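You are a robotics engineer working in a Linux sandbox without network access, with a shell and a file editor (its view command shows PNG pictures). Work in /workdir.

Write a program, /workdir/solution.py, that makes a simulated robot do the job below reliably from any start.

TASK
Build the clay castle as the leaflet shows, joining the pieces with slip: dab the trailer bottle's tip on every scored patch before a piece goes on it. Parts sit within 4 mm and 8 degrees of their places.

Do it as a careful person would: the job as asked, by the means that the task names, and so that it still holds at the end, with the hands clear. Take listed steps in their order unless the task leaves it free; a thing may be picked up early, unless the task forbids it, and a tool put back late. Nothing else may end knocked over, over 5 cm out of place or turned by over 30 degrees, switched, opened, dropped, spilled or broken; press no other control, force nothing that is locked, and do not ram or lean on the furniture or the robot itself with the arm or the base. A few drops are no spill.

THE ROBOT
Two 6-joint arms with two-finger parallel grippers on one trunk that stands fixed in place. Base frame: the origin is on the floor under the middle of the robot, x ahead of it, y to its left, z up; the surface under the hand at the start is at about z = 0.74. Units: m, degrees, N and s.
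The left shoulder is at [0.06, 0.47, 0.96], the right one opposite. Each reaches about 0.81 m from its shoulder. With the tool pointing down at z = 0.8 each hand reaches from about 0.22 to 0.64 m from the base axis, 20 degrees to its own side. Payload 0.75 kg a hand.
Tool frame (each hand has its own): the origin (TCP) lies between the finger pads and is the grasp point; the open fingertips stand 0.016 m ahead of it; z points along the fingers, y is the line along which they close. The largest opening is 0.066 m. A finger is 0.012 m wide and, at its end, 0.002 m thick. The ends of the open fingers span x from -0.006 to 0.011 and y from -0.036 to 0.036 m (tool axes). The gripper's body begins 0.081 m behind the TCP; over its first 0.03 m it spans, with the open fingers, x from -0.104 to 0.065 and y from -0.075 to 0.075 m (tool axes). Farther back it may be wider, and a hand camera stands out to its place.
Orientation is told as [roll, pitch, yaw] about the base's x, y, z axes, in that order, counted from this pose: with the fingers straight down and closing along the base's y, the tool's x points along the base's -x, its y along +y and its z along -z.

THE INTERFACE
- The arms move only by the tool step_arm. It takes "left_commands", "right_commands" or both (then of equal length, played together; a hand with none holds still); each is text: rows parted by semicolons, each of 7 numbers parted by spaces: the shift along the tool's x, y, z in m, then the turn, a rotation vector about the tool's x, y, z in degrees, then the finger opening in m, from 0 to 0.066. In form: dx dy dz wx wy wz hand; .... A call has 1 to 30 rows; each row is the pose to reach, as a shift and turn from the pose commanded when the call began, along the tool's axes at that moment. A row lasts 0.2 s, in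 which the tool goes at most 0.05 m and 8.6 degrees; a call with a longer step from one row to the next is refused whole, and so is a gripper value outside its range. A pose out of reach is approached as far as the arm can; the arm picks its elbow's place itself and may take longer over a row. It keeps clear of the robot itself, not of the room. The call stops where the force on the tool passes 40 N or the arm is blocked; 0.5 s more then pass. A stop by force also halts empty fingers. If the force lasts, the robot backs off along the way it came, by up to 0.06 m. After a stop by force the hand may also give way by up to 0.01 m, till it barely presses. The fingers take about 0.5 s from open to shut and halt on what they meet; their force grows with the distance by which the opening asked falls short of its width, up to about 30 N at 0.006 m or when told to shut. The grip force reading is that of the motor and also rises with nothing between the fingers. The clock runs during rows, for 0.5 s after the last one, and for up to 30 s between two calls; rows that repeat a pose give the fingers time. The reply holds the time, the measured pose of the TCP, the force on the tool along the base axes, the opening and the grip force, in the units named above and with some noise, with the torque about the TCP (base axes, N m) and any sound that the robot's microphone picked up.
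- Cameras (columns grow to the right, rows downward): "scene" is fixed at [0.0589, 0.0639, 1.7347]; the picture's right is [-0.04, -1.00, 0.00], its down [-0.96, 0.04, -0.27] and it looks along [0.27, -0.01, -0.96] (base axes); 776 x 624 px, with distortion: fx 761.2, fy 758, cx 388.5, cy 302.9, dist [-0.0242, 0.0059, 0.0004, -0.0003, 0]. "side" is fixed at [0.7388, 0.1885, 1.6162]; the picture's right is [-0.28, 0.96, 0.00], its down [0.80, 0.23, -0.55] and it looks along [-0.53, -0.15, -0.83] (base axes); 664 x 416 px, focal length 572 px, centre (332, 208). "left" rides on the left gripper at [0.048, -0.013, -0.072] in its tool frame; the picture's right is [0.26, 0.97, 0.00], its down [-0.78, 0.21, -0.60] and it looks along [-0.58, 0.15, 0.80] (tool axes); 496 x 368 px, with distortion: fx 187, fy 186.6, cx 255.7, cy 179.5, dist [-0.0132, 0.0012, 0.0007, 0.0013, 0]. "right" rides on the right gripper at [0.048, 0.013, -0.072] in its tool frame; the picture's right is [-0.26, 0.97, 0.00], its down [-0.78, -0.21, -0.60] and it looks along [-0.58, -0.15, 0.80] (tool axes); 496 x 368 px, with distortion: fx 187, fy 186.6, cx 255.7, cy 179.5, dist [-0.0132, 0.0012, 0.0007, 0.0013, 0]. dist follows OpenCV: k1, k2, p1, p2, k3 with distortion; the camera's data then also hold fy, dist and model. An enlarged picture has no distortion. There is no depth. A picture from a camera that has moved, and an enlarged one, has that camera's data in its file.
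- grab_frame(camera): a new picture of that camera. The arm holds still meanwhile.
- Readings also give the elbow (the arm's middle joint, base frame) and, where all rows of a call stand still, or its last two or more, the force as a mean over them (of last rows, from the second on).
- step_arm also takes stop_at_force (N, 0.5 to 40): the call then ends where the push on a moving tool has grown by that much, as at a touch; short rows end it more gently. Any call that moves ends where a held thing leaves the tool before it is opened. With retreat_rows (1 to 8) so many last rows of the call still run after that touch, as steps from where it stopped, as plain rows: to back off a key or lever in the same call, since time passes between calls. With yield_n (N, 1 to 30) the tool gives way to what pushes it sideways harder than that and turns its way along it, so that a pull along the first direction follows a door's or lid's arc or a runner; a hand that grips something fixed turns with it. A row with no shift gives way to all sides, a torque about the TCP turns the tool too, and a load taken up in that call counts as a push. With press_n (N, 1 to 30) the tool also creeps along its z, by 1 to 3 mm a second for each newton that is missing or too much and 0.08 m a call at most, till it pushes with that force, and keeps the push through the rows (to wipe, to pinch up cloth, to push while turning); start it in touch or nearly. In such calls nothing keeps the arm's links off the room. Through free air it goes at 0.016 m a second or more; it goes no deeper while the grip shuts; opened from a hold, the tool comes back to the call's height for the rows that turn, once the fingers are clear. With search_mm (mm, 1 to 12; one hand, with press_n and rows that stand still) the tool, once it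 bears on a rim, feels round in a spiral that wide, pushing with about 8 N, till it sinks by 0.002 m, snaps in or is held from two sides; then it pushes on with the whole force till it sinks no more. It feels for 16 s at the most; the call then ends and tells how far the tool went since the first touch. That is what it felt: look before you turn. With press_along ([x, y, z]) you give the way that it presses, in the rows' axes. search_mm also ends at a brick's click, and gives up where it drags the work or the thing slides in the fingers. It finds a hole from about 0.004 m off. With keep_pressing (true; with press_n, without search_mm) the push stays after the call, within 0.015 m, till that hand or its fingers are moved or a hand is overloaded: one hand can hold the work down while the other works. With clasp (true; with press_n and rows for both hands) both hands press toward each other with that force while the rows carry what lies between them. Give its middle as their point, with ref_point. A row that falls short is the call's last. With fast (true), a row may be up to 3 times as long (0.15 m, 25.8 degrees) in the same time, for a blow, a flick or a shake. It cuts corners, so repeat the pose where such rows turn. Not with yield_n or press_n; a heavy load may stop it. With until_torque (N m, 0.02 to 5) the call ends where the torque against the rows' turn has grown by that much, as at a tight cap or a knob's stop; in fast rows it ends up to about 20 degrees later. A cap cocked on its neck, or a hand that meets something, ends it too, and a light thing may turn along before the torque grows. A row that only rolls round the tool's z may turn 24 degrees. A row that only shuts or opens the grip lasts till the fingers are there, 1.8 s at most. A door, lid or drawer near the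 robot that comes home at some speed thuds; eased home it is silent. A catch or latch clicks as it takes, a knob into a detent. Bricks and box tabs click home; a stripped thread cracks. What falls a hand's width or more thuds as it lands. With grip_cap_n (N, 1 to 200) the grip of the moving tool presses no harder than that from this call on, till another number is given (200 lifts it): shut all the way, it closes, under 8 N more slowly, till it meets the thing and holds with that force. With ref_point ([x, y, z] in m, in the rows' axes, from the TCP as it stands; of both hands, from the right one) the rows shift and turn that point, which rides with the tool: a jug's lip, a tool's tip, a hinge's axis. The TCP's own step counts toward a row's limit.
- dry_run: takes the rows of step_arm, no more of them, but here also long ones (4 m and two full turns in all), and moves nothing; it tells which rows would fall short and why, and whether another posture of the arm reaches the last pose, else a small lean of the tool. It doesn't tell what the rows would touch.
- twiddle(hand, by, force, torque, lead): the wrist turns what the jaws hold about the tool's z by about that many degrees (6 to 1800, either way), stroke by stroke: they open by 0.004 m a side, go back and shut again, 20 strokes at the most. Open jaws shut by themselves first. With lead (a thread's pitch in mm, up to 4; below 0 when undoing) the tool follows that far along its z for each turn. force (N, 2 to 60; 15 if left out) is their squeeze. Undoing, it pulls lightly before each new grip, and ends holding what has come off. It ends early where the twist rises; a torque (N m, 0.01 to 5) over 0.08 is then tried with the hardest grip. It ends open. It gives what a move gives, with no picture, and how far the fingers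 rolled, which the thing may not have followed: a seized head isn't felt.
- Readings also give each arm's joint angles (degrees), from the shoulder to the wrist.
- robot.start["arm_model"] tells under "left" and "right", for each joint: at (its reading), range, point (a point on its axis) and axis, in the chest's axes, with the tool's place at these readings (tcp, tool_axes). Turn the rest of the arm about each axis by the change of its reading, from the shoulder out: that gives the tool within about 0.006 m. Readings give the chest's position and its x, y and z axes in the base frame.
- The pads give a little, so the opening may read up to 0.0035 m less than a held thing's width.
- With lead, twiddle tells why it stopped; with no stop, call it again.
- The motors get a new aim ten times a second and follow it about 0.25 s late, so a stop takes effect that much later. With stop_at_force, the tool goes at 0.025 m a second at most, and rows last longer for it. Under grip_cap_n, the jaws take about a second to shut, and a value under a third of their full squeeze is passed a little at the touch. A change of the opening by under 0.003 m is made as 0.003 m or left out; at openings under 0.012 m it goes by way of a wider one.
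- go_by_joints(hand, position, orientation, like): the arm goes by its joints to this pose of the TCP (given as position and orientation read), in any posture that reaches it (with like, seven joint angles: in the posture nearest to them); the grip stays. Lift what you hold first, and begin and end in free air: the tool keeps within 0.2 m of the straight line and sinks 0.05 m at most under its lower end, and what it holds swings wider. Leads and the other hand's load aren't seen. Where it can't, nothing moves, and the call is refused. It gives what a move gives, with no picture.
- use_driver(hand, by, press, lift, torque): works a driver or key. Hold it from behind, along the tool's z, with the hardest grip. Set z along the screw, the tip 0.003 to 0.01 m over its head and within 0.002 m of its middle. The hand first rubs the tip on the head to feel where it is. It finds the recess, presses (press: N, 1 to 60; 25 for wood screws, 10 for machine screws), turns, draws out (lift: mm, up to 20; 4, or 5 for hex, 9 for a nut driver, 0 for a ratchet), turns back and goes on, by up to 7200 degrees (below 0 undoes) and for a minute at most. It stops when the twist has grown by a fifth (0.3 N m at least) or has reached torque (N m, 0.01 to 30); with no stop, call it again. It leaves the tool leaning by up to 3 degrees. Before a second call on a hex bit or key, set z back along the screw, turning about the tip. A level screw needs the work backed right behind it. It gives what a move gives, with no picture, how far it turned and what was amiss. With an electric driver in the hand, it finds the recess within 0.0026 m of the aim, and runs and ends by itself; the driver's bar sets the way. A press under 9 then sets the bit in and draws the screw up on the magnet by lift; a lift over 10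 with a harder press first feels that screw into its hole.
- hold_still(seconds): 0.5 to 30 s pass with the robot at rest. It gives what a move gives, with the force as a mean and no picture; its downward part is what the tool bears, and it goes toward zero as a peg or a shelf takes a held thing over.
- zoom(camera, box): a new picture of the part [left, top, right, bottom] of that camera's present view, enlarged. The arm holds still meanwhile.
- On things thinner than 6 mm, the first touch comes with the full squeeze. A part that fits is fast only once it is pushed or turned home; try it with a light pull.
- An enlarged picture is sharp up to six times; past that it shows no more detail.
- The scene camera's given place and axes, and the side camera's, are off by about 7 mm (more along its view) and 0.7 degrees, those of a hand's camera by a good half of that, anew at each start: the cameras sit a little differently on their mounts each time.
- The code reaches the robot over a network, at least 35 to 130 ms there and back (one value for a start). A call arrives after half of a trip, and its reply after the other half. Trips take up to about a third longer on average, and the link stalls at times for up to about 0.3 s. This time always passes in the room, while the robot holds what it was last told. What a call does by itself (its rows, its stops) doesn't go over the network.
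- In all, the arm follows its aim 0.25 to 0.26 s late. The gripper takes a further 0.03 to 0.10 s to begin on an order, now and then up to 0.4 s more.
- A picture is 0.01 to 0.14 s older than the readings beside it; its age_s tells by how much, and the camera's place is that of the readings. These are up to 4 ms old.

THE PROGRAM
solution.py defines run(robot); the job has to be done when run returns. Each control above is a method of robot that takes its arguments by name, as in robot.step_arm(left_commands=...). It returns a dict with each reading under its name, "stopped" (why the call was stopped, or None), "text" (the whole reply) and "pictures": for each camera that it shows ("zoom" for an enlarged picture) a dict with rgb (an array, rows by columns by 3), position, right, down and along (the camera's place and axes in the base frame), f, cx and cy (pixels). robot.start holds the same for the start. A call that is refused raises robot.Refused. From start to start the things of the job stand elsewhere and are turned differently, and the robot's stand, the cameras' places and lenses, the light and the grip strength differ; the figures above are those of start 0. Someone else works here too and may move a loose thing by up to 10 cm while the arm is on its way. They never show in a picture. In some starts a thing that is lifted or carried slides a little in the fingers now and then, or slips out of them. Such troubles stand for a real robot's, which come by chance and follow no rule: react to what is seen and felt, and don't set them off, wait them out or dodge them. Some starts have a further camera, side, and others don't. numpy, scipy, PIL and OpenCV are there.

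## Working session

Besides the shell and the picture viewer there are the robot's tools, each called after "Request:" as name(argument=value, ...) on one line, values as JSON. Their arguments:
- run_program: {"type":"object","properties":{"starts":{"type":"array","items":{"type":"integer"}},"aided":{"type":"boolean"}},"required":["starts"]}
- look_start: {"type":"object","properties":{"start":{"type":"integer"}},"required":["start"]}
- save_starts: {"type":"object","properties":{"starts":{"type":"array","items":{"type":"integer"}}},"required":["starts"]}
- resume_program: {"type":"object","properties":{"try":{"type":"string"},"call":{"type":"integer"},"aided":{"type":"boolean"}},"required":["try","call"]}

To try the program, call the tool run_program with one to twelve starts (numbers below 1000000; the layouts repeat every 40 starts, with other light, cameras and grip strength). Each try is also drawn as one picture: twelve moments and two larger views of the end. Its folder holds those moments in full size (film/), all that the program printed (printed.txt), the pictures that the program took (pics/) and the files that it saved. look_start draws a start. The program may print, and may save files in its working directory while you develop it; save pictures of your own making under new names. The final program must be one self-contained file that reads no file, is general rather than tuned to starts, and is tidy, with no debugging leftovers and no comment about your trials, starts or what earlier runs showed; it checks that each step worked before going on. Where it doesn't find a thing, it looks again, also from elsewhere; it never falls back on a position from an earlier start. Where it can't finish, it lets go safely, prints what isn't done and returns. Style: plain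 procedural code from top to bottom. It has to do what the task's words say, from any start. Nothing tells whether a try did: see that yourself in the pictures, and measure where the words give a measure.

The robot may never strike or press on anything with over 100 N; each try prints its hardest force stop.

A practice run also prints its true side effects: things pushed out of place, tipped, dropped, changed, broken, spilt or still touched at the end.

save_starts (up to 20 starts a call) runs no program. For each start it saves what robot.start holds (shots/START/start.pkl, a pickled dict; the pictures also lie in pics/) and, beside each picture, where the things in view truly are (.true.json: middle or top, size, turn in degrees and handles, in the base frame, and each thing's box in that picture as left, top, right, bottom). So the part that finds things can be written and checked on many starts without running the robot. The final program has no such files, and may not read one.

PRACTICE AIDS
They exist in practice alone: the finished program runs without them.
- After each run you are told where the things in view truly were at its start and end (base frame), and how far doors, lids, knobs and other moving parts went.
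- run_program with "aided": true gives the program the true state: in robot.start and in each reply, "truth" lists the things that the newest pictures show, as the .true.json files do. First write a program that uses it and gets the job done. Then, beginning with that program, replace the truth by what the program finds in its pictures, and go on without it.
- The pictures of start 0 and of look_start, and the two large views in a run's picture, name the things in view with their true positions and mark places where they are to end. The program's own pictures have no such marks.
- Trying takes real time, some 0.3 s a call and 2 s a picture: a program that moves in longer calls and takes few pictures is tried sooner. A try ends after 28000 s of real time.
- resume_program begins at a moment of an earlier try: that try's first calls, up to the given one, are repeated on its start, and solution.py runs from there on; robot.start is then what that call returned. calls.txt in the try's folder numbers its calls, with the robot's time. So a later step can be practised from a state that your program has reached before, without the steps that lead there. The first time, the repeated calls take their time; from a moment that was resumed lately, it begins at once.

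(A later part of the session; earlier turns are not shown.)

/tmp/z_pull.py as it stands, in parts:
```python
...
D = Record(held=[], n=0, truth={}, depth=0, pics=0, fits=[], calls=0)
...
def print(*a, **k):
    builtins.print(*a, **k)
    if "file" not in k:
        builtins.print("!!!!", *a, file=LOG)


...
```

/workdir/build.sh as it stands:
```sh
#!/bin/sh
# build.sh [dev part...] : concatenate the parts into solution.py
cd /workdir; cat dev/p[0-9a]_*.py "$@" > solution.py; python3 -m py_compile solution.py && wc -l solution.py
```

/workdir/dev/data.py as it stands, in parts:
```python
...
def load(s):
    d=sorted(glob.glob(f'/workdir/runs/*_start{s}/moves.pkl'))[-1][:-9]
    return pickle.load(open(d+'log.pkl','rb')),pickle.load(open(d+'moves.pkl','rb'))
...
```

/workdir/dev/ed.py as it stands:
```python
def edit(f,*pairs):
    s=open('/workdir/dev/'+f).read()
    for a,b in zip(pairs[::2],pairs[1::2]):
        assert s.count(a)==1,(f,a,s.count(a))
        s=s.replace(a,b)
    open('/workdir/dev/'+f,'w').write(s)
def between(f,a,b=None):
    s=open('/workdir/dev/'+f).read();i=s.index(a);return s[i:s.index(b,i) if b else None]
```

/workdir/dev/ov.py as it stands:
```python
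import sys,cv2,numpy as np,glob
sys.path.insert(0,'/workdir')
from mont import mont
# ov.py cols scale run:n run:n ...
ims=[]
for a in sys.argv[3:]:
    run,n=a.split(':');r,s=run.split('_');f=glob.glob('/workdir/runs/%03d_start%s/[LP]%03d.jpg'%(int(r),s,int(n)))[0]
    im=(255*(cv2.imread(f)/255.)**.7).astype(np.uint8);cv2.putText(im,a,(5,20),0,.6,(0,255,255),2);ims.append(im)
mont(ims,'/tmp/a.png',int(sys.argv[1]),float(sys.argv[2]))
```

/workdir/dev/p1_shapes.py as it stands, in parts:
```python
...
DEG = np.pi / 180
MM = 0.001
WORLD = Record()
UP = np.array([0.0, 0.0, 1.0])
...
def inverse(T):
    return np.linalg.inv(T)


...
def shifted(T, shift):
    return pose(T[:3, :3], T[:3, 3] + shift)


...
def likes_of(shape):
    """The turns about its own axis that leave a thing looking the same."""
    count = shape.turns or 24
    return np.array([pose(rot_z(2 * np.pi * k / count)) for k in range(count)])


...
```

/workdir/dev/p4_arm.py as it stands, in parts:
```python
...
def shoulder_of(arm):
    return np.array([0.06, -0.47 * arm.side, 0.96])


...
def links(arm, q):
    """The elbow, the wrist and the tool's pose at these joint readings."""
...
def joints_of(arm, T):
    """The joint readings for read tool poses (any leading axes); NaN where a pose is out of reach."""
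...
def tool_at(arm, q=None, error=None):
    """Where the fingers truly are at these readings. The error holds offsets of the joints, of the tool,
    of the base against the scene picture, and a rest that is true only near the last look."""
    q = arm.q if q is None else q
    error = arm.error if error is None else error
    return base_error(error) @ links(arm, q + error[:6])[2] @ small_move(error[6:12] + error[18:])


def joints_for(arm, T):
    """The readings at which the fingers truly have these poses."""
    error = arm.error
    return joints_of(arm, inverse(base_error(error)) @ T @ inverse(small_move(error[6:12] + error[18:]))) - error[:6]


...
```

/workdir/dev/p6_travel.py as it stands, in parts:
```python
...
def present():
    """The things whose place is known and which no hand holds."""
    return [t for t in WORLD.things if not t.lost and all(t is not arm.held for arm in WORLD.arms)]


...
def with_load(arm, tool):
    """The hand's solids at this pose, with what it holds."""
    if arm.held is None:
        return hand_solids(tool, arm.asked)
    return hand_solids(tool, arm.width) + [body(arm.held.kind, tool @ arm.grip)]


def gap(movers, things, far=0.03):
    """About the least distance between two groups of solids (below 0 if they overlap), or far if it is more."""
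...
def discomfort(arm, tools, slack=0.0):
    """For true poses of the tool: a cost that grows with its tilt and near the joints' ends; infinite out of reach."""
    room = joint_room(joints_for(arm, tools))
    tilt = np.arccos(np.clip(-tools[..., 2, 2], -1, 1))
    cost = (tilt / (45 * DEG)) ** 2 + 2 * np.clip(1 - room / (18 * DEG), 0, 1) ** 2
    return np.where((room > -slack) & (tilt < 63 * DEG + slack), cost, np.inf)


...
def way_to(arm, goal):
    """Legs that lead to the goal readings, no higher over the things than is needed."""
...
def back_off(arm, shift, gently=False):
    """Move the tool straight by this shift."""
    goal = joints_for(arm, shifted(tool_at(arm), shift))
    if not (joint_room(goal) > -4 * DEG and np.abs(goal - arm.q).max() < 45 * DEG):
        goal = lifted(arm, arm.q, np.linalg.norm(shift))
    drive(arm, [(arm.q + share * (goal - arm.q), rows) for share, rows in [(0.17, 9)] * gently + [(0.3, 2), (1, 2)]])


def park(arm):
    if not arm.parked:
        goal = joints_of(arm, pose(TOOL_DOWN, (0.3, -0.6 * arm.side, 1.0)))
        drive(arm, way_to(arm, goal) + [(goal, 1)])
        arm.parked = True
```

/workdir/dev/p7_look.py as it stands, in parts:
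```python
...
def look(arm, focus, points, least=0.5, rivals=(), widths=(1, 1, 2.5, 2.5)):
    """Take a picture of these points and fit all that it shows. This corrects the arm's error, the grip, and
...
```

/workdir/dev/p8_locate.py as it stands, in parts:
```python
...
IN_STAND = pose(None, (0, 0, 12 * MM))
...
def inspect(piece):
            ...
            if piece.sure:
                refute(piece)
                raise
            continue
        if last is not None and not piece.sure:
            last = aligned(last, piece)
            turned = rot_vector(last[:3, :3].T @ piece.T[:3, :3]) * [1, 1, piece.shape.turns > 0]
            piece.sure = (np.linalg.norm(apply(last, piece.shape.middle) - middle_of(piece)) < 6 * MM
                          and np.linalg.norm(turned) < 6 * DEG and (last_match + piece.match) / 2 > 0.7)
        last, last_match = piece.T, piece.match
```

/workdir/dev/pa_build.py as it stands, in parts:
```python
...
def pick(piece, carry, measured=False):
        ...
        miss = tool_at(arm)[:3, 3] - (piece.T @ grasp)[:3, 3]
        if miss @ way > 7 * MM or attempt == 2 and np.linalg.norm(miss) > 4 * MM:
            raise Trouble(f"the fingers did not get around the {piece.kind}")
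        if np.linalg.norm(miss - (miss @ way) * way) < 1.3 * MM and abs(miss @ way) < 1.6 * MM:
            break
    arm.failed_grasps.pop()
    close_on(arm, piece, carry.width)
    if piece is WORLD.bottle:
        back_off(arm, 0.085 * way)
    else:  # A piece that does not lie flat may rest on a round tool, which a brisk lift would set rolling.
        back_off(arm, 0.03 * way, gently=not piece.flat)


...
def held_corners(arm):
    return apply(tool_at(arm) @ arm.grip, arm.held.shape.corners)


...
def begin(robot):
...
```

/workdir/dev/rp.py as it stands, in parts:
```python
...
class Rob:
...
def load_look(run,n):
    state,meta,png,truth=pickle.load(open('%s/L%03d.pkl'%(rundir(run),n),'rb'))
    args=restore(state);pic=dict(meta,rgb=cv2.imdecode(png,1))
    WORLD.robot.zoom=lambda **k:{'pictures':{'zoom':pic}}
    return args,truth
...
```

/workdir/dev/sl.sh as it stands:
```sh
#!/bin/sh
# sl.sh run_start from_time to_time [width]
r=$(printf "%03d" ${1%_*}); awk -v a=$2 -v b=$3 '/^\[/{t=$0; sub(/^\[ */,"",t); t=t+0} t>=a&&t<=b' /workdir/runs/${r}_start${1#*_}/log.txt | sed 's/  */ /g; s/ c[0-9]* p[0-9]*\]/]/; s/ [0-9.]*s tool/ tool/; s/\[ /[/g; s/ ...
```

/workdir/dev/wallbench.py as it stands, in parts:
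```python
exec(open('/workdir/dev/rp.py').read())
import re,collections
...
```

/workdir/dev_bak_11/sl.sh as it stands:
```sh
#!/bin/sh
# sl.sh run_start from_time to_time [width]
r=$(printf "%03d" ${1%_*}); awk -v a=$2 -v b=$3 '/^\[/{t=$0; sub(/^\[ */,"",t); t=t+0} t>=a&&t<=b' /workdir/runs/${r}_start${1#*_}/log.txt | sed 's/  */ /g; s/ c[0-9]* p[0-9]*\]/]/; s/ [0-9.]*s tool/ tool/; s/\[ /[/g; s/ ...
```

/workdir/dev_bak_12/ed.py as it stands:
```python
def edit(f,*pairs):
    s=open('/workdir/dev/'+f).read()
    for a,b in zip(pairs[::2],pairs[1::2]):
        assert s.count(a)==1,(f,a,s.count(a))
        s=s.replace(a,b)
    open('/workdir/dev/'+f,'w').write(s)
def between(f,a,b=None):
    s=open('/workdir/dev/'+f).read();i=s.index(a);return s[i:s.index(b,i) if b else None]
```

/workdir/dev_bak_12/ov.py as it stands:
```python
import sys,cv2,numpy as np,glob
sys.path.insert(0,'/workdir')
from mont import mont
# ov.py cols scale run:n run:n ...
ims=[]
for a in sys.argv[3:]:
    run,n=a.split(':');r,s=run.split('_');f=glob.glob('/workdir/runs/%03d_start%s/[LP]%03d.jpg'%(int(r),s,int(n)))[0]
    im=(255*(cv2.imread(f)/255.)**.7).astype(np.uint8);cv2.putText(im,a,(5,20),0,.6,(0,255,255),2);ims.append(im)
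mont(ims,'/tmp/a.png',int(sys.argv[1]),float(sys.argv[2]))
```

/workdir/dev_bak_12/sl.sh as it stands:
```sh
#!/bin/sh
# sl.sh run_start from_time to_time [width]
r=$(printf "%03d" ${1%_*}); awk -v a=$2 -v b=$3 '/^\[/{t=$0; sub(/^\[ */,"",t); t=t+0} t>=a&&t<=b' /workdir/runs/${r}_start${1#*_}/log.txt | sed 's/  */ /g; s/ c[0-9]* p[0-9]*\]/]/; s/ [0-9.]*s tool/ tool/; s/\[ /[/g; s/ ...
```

View /tmp/a.png

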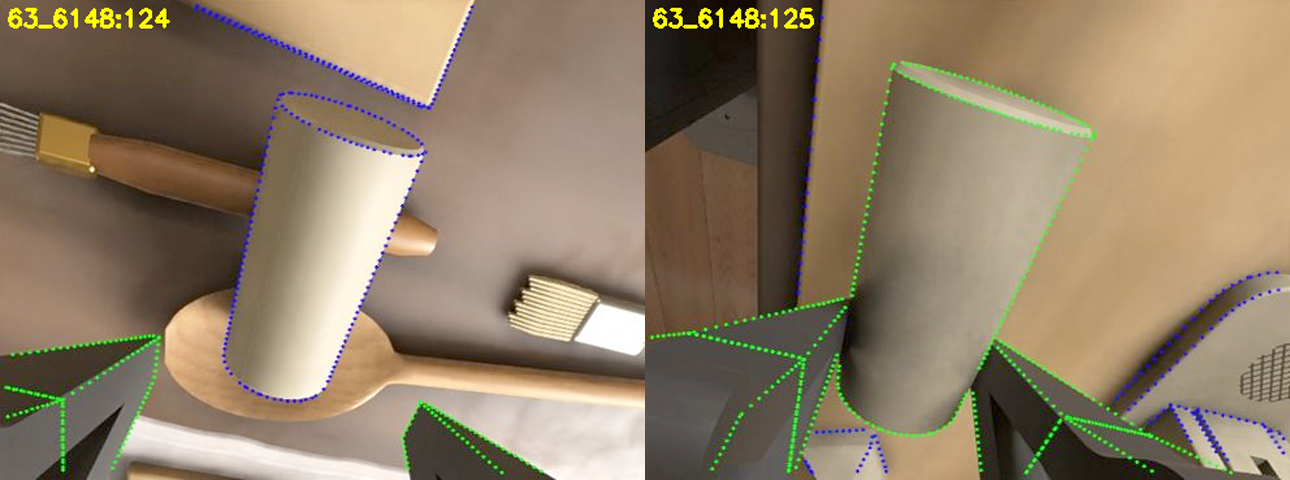

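```bash
cd /workdir/dev; ls z_* ; tail -45 ../runs/044_start108/solution.py; sed -n '/def pick/,/^def /p' ../runs/044_start108/solution.py | tail -8; cat ../runs/044_start108/printed.txt | tail -5
```

```text
z_debug.py
z_resume.py
        def persistent_load(s, p):
            return {'robot': lambda: robot, 'shape': lambda: SHAPES[p[1]], 'rgb': lambda: None,
                    'fixed': lambda: {'platform': PLATFORM, 'table': TABLE}[p[1]]}[p[0]]()

        def find_class(s, module, name):
            return Record if name in ("Record", "SimpleNamespace") else super().find_class(module, name)
    raw = open(path, "rb").read()
    if "/W" not in path:
        raw = pickle.loads(raw)[0]
    w, extra = U(io.BytesIO(raw)).load()
    vars(WORLD).clear()
    vars(WORLD).update(w)
    SHAPES["floor"] = WORLD.floor.shape
    return extra


def tell(arm, label):
    tr = WORLD.robot.grab_frame(camera=arm.name)["truth"]
    print(label, "tool", (tool_at(arm)[:3, 3] / MM).round(1), *[
        f"{t['name'][:5]} {[round(c * 1000) for c in t['centre']]} {t['yaw']:.0f}/{t['tilt']}" for t in tr
        if "scoring" in t["name"] or "tower" in t["name"] and t["centre"][1] > 0.25])


_b2 = back_off


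def back_off(arm, shift, gently=False):
    tell(arm, "closed")
    _b2(arm, shift, GENTLY)
    tell(arm, "lifted")
    wait_till(WORLD.time + 3)
    tell(arm, "later")
    raise Stop


GENTLY = True


def run(robot):
    robot = DRobot(robot)
    restore_from(robot, "/workdir/runs/040_start108/W0400.pkl")
    try:
        build_round(WORLD.rounds[3])
    except Stop:
        pass
        if np.linalg.norm(miss - (miss @ way) * way) < 1.3 * MM and abs(miss @ way) < 1.6 * MM:
            break
    close_on(arm, piece, carry.width)
    # A tipped piece may lie on a round tool, which a brisk lift would set rolling.
    back_off(arm, (0.085 if piece is WORLD.bottle else 0.03) * way, gently=tilt_of(piece.T) > 40 * DEG)


def touch_down(arm, tool, before=()):
closed tool [530.8 305.3 774. ] round [526, 287, 768] -120/98 wire  [518, 258, 746] -86/37
lifted tool [528.8 308.3 800.8] round [524, 290, 795] -121/98 wire  [519, 258, 746] -86/27
later tool [529.  308.6 801.8] round [524, 290, 796] -120/98 wire  [519, 258, 746] -86/27
```

```bash
cd /workdir/dev; cat > /tmp/t13.py <<'E'
exec(open('/workdir/dev/rp.py').read())
def send(arm,poses,**k):
    for T in poses:
        q=joints_of(arm,T); assert not np.isnan(q).any(),'nan'
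        D.append(np.linalg.norm(links(arm,q)[1]-shoulder_of(arm)))
    arm.command=poses[-1]; arm.q=joints_of(arm,poses[-1])
for f in sorted(glob.glob('/workdir/shots/*/start.pkl')):
    s=pickle.load(open(f,'rb'));r=Rob();r.start=s;begin(r);D=[]
    try:
        for a in WORLD.arms: back_off(a,0.05*UP)
        for a in WORLD.arms: park(a)
        if max(D)>0.595: print(f,np.round(D[:6],4))
    except Exception as e: print(f,repr(e))
E
python3 /tmp/t13.py; sh sl.sh 63_6143 30 210 150 | grep -v miss | head -30; sh sl.sh 63_6103 95 130 170 | head -20
```

```text
/workdir/shots/1005/start.pkl [0.605 0.604 0.602 0.6   0.402 0.406]
/workdir/shots/1016/start.pkl [0.583 0.586 0.593 0.598 0.411 0.417]
/workdir/shots/16/start.pkl [0.581 0.585 0.591 0.597 0.402 0.408]
/workdir/shots/23/start.pkl [0.579 0.583 0.592 0.598 0.47  0.474]
/workdir/shots/38/start.pkl [0.596 0.596 0.596 0.596 0.464 0.469]
/workdir/shots/5/start.pkl [0.595 0.595 0.595 0.595 0.449 0.454]
/workdir/shots/6136/start.pkl [0.605 0.604 0.602 0.6   0.4   0.406]
[47] fingers 66.0 -> 65.9
[47] find_fingers -> True 0.7s
[47] L2 l q1.08 h tool[-10.6 -16.4 -0.1][-1.4 0.3 -0.2]
[50] L3 l q1.01 h tool[0.8 2.1 -0.7][0.1 -0.1 -0.]
[53] L4 l q1.06 h tool[-0.7 -0.6 0.][-0.1 -0.1 0.]
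[61] fingers 66.0 -> 65.9
[61] find_fingers -> True 0.6s
[61] L5 r q1.08 h tool[-12.9 -11.4 2.3][2.5 3.9 -1.1]
[64] L6 r q0.94 h tool[1.6 -3.6 0.][0.5 -0.3 -0.]
[67] L7 r q1.04 h tool[-0.2 -0.2 -0.7][0. 0.2 -0.]
[67] ROUND ['window wall', 'short wall', 'short wall', 'gate wall']
[70] L8 r q0.88 h tool[0.2 -0.1 0.5][0.1 -0.1 0.1] turret(102,0.91,0.77)[-1.9 0.1 -2.5][-1. 3.3 0.5]
[74] L9 r q0.93 h tool[0.1 0.2 0.9][0. 0.1 -0.1] turret(100,0.96,0.83)[3.9 -1.4 1.3][-1.8 -8.4 -0.5]
[82] L10 r q0.84 h tool[0.7 0.1 0.][0.3 0.1 -0.] turret(98,0.86,0.72)[-4.5 2. -1.1][6.6 8. -0.8]
[90] L11 r q0.93 h tool[0 -0.2 -0.1][0.1 0.1 0.] turret(100,0.96,0.80)[4.7 -1.8 1.4][-6.2 -8.1 0.8]
[94] L12 r q0.89 h tool[-0.1 -0.1 -0.5][0. -0.1 -0.] turret(103,0.92,0.78)[-4.2 1.2 -1.1][1.7 9. 0.5]
[98] L13 r q0.93 h tool[0.1 0. 0.8][0 0.1 -0.] turret(100,0.96,0.84)[4.1 -1.1 1.][-1.5 -8.9 -0.4]
!!!! 98 s: the turret is not where it seemed to lie
[98] recover 
[105] P14 7.5s lost [] tipped [('bottle', 0), ('turret', 0), ('spire', 0), ('short wall', 4), ('cone', 0)] unknown ['turret']
[105] ROUND ['window wall', 'short wall', 'short wall', 'gate wall']
[120] L15 r q0.85 h tool[-0.5 0.1 0.4][0.2 -0.1 0.] turret(134,0.88,0.75)[-0.7 -0.1 -0.2][-1.1 1.9 0.4]
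[127] L16 r q0.91 h tool[-0.2 0.3 -0.3][0. 0 0.] turret(100,0.94,0.76)[2.8 -0.4 -0.5][-0.9 -6.9 -0.4]
[135] L17 r q0.88 h tool[-0.1 0.2 0.1][0.1 -0.2 -0.2] turret(132,0.91,0.82)[-2.2 0.9 1.4][2.3 5.9 -0.1]
[144] L18 r q0.90 h tool[0.1 0.2 0.2][0. -0.1 0.1] turret(99,0.93,0.76)[2.2 -0.5 -1.4][-1.5 -5.9 0.2]
[148] L19 r q0.86 h tool[-0.3 -0.4 0.1][0.2 -0.1 0.] turret(132,0.89,0.78)[-2.6 0 0.3][-0.3 6. 0.1]
[152] L20 r q0.93 h tool[0.2 -0.1 -0.2][-0.1 0.1 -0.] turret(100,0.96,0.80)[2.5 -0.6 -0.2][-1.1 -6. -0.3]
!!!! 152 s: the turret is not where it seemed to lie
[152] recover 
[158] P21 8.4s lost [] tipped [('bottle', 0), ('turret', 0), ('spire', 0), ('short wall', 5), ('cone', 0)] unknown ['turret']
[99] L15 r q0.94 h tool[-0.4 0.1 -0.1][0. 0.1 0.1] cone(87,0.97,0.86)[0 0.1 0.8][-0.6 0.1 -0.]
[102] L16 r q0.92 h tool[0.4 0 0.4][-0.1 0.1 -0.] cone(86,0.95,0.82)[-0.1 0.5 0.2][1.8 -0.7 0.]
[102] pick short wall left tilt 31 at [227.9 70.8 746.3] cost 4.7 
!!!! 114 s: the left arm stopped: out of reach
[114] recover 
[120] P17 0.5s lost [] tipped [('bottle', 0), ('turret', 7), ('spire', 1), ('short wall', 1), ('cone', 1)] unknown []
[120] ROUND ['window wall', 'short wall', 'short wall', 'gate wall']
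[120] pick short wall left tilt 31 at [227.9 70.8 746.3] cost 4.9 
[129] miss [2.4 0.1 0.2][0.1 0.2 0.2] F [0.7, -0.8, 3.0]
[129] L18 l q0.93 h tool[-0.5 -0.4 -0.2][0.1 -0.1 -0.1] short wall(102,0.95,0.75)[0.2 -0.9 1.1][-0.2 -0.2 -0.]
```

```bash
cd /workdir/dev; sed -n 56,108p p8_locate.py; sed -n 150,286p p3_survey.py; python3 ov.py 4 0.7 63_6143:8 63_6143:9 63_6143:15 63_6143:16
```

```text
def outline_kind(thing):
    return "window wall" if thing.kind in LONG_WALLS else thing.kind


def take_over(thing, found, survey):
    """A lost thing is this one that was found."""
    T = found.T
    if thing is WORLD.floor and thing.shape.height > 0.02:
        T = max(T, T @ pose(rot_z(np.pi)), key=lambda A: A[:3, 0] @ thing.T[:3, 0])
    thing.T, thing.lost, thing.rivals = T, False, found.rivals
    thing.sure = thing.flat = found.flat and off_board(WORLD.board, middle_of(thing)) < -0.012 and (
        tilt_of(T) < 5 * DEG or thing.kind == "turret")
    if among(thing, WORLD.pieces):
        give_variants(thing)
        if thing.flat:
            weigh(survey.fine, thing, survey.things)
    elif thing is not WORLD.bottle:
        thing.sure = thing.flat = True


def locate(plan, check):
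    """Search a plan for the lost things; with check, first see whether the others are still in their places."""
    survey, stand, bottle = prepare_survey(plan, WORLD.board, WORLD.leaflet), WORLD.stand, WORLD.bottle
    for thing in present():
        trial = body(thing.kind, thing.T)
        survey.things, accepted = without(present(), thing), survey.things
        judge(survey, trial, loose_spread(thing, 1.0))
        survey.things = accepted
        thing.lost = check and (not thing.sure or trial.score < 0.95 and (trial.seen > 30 or thing is not bottle))
        if not thing.lost:
            if check and thing.flat and miss_of(trial.T, thing.T)[0] > 4 * MM:
                thing.T = trial.T
            accept(survey, thing)
    bottle.lost = bottle.lost or (stand.lost and among(bottle, present()))
    lost = [t for t in without(WORLD.things, bottle) if t.lost]
    kinds = ["bottle in stand" if t is stand and bottle.lost else outline_kind(t) for t in lost]
    for found in detect(survey, kinds) if lost else ():
        take_over(next(t for t, kind in zip(lost, kinds) if t.lost and kind == found.kind), found, survey)
    if stand.lost:
        grid = project(survey.coarse, board_grid(np.arange(-0.36, 0.4, 0.05), np.arange(-0.1, 0.16, 0.05), [0.04]))
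        for found in detect(survey, ["stand"], [(pixel, 1.0) for pixel in grid]):
            take_over(stand, found, survey)
    if bottle.lost and not stand.lost:
        home = body("bottle", stand.T @ IN_STAND)
        survey.things = [t for t in survey.things if "stand" not in t.kind] + [stand]
        judge(survey, home, spread([1, 1, 2], [2, 2, 0]))
        elsewhere = detect(survey, ["bottle"]) if home.match < 0.5 else []
        if elsewhere:
            take_over(bottle, elsewhere[0], survey)
        elif home.match > 0.3:
            bottle.T, bottle.lost, bottle.flat, bottle.sure = stand.T @ IN_STAND, False, False, True
    tell_long_walls_apart()



def candidates(survey, kind, seed, how):
    """The best fitting poses of one kind of thing near a pixel of the coarse plan."""
    coarse, shape = survey.coarse, SHAPES[kind]
    reach = int(0.7 * shape.radius / COARSE) + 4
    step = 1 if how == "upright" and reach < 40 else 2
    shifts = np.mgrid[-reach:reach + 1:step, -reach:reach + 1:step].reshape(2, -1).T.astype(np.float32)
    shifts = shifts[np.hypot(*shifts.T) <= reach]
    maps, rough, inner = edge_maps(coarse, 2), [], inner_points(shape, 40)
    for R in attitudes(kind, how):
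        thing = resting(kind, R, coarse, seed, survey.board)
        _, pixels, normals = edge_points(coarse, thing, max(4, 0.12 * shape.radius / COARSE), plain=True)
        if len(pixels) > 8:
            inside = project(coarse, apply(thing.T, inner)).astype(np.float32)
            score = look_up(maps, direction_layer(normals), pixels[:, 0] + shifts[:, :1],
                            pixels[:, 1] + shifts[:, 1:]).mean(1)
            if "stand" not in kind:
                score += 0.4 * look_up(survey.clay[None], 0, inside[:, 0] + shifts[:, :1],
                                       inside[:, 1] + shifts[:, 1:]).mean(1)
            for _ in range(1 if how == "leaning" else 2):
                rough.append((score.max(), R, seed + shifts[score.argmax()]))
                score[np.hypot(*(shifts - shifts[score.argmax()]).T) < 4] = 0
    found = []
    for _, R, pixel in sorted(rough, key=lambda r: -r[0])[:12 if how == "leaning" else 8 if "wall" in kind else 4]:
        thing = resting(kind, R, coarse, pixel, survey.board)
        thing.flat = how != "leaning"
        judge(survey, thing, seat_spread(thing, 2.0, 6.0))
        found.append(thing)
    return found


def judge(survey, thing, factor):
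    """Fit a thing to the fine plan; score it by its edges and by how well it covers a clay-coloured area."""
    view = cropped(survey.fine, middle_of(thing), thing.shape.radius + 0.02, FINE)
    fit(view, [thing], [freedom([thing], factor)], [PLATFORM], survey.things, step=3)
    mask = silhouette(survey.coarse, [thing])
    x, y, width, height = cv2.boundingRect(mask)
    part = np.s_[max(y - 12, 0):y + height + 12, max(x - 12, 0):x + width + 12]
    mask, clay, rest = mask[part], survey.clay[part], survey.explained[part] == 0
    covered = clay[mask > 0].sum()
    beside = clay[(grown(mask, 8) > grown(mask, 1)) & rest].sum()
    colour = 0.4 * covered / max(mask.sum(), 1) + 0.3 * covered / max(covered + 2 * beside, 1)
    if thing.kind in ("spire", "cone", "short wall"):  # These bear no scoring.
        colour -= 0.8 * survey.hatch[part][mask > 0].sum() / max(mask.sum(), 1)
    on_table = apply(inverse(survey.board.T), middle_of(thing))[1] > -0.125
    thing.score = on_table * (thing.match * thing.seen / (thing.seen + 8) + (0.6 if "stand" in thing.kind else colour))


def halved(view):
    small = cv2.resize(view.rgb[:view.size[1] // 2 * 2, :view.size[0] // 2 * 2], None, fx=0.5, fy=0.5,
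                       interpolation=cv2.INTER_AREA)
    return make_view(small, view.T, view.f / 2, *((view.centre - 0.5) / 2))


def prepare_survey(fine, board, leaflet):
    coarse = halved(fine)
    worked = body("board", board.T)
    worked.shape = solid([block((-520, 420), (-145, 225), (0, 9))])
    barred = grown(silhouette(coarse, [leaflet]), 2) | (1 - silhouette(coarse, [worked]))
    return Record(fine=fine, coarse=coarse, board=board, clay=clay_map(coarse, board), hatch=hatch_map(fine),
                  barred=barred, explained=barred, things=[])


def accept(survey, thing):
    survey.things.append(thing)
    survey.explained = survey.explained | grown(silhouette(survey.coarse, [thing]), 2)


def seeds_of(survey):
    """Pixels in the clay-coloured areas that no thing explains yet, each with the size of its area."""
    mask = ((survey.clay > 0.5) & (survey.explained == 0)).astype(np.uint8)
    count, labels, stats, middles = cv2.connectedComponentsWithStats(cv2.morphologyEx(
        cv2.morphologyEx(mask, cv2.MORPH_CLOSE, np.ones((3, 3), np.uint8)), cv2.MORPH_OPEN, np.ones((4, 4), np.uint8)))
    seeds = []
    for label in range(1, count):
        area = stats[label, cv2.CC_STAT_AREA] * COARSE ** 2
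        if area > 1.6e-4:
            seeds.append((middles[label], area))
            depth = cv2.distanceTransform((labels == label).astype(np.uint8), cv2.DIST_L2, 3)
            for _ in range(min(int(area / 12e-4), 4)):
                cv2.circle(depth, tuple(int(n) for n in seeds[-1][0]), int(max(depth.max(), 0.022 / COARSE)), 0, -1)
                if depth.max() > 3:
                    seeds.append((np.array(cv2.minMaxLoc(depth)[3], float), area))
    return seeds


def likelihood(survey, thing, how):
    """Things mostly stand on the board, seldom lie far from it, and hardly where a close look found nothing."""
    outside = off_board(survey.board, middle_of(thing))
    inland = outside < -0.025
    refuted = sum(0.05 + 0.07 * (kind == thing.kind) for kind, point in WORLD.refuted
                  if np.linalg.norm(point - middle_of(thing)) < 0.03)
    return (0.1 * (how == "upright" and inland) - (how == "leaning") * (0.05 + 0.15 * inland)
            - 3 * max(outside - 0.05, 0) - min(refuted, 0.3))


def shared_out(survey, pool, kinds):
    """The first things of the pool that make up these kinds and cover neither each other nor known things."""
    chosen, kinds, claimed = [], list(kinds), survey.explained > survey.barred
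    for thing in pool:
        if thing.kind in kinds:
            mask = silhouette(survey.coarse, [thing])
            if mask.any() and claimed[mask > 0].mean() < 0.45:
                claimed |= grown(mask, 2) > 0
                kinds.remove(thing.kind)
                chosen.append(thing)
    return chosen


def detect(survey, missing, seeds=None):
    """Look for the missing kinds: first for clear cases that stand, then in any attitude. Gives the things found."""
    found, missing, tried = [], list(missing), {}
    for ways, enough in ((["upright"], 1.15), (["upright", "lying"], 1.1), (["upright", "lying", "leaning"], 1.1),
                         (["upright", "lying", "leaning"], 0.85)):
        pool = []
        for (seed, area), kind, how in itertools.product(seeds or seeds_of(survey), sorted(set(missing)), ways):
            if area > 0.2 * SHAPES[kind].radius ** 2 and (how == "upright" or "stand" not in kind and kind != "floor"):
                key = (*seed.astype(int) // 3, kind, how)
                if key not in tried:
                    tried[key] = candidates(survey, kind, seed, how)
                    for thing in tried[key]:
                        thing.score += likelihood(survey, thing, how)
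                pool += tried[key]
        pool = sorted((t for t in pool if t.score > 0.85), key=lambda t: -t.score - 3 * t.shape.radius)
        # One kind may fit well in another's place too, so at last each kind gets a turn at choosing first.
        firsts = {t.kind: [t] for t in reversed(pool) if "leaning" in ways}
        choices = [shared_out(survey, first + pool, missing) for first in [[], *firsts.values()]]
        for thing in max(choices, key=lambda things: sum(t.score + 3 * t.shape.radius - 0.6 for t in things)):
            plain = "leaning" in ways or off_board(survey.board, middle_of(thing)) < -0.015
            if thing.score > enough + 0.3 * (not plain):
                accept(survey, thing)
                missing.remove(thing.kind)
                found.append(thing)
                thing.rivals = [t.T for t in pool if t.kind == thing.kind
                                and np.linalg.norm(middle_of(t) - middle_of(thing)) < 0.02][:6]
    return found
```

View /tmp/a.png

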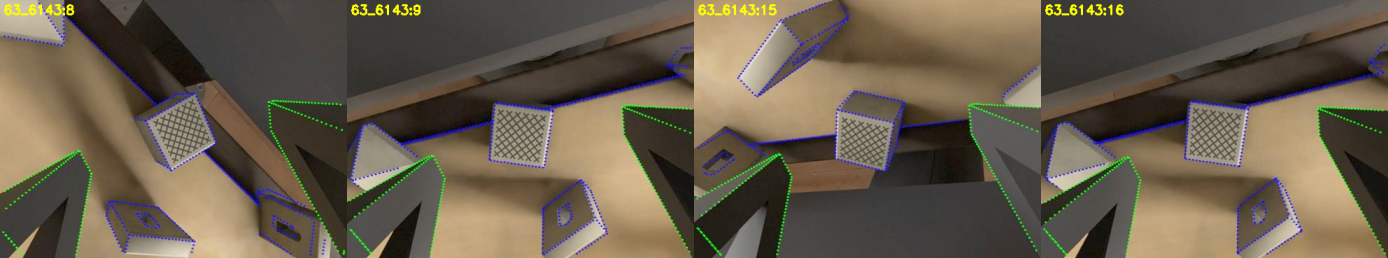

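```bash
cd /workdir/dev; cat > /tmp/e.py <<'E'
from ed import *
edit('p8_locate.py','''                          and np.linalg.norm(turned) < 6 * DEG and (last_match + piece.match) / 2 > 0.7)''',
'''                          and np.linalg.norm(turned) < (3 + 1.5 * len(sides_seen)) * DEG
                          and (last_match + piece.match) / 2 > 0.7)''')
edit('pa_build.py','''        back_off(arm, 0.085 * way)
''','''        back_off(arm, 0.085 * way)
        look(arm, [], held_corners(arm))  # If it has slid down, its tip is still in the stand.
''')
E
PYTHONPATH=. python3 /tmp/e.py; cat > /tmp/t14.py <<'E'
exec(open('/workdir/dev/rp.py').read())
args,truth=load_look('063_start6154',103);arm=args[0]
arm.failed_grasps=[]
b=WORLD.bottle;home=WORLD.stand.T@IN_STAND
g0=arm.grip
for drop in (0,0.02,0.033):
    tool=min((home@l@inverse(g0) for l in likes_of(b.shape)),key=lambda T:discomfort(arm,T[None])[0])
    arm.grip=inverse(tool)@shifted(tool@g0,-drop*UP)
    q=joints_for(arm,shifted(tool,0.085*UP));goal=arm.q;keep=arm.q;arm.q=q
    print(drop,gap(with_load(arm,tool_at(arm)),present())/MM,[(tool_at(arm,k)[:3,3]-tool_at(arm)[:3,3]).round(3) for k,_ in way_to(arm,goal)]);arm.q=keep
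E
python3 /tmp/t14.py
```

```text
0 20.799870709561617 [array([-0.   , -0.001,  0.025]), array([-0.018,  0.212,  0.027])]
0.02 0.7999011308412046 [array([-0.   , -0.001,  0.025]), array([0.014, 0.138, 0.026])]
0.033 -12.200079095326998 [array([-0.   , -0.001,  0.025]), array([0.014, 0.138, 0.026])]
```

```bash
cd /workdir; ./build.sh dev/z_debug.py; awk 'length>120' dev/p[0-9a]_*.py
```

```text
2886 solution.py
```

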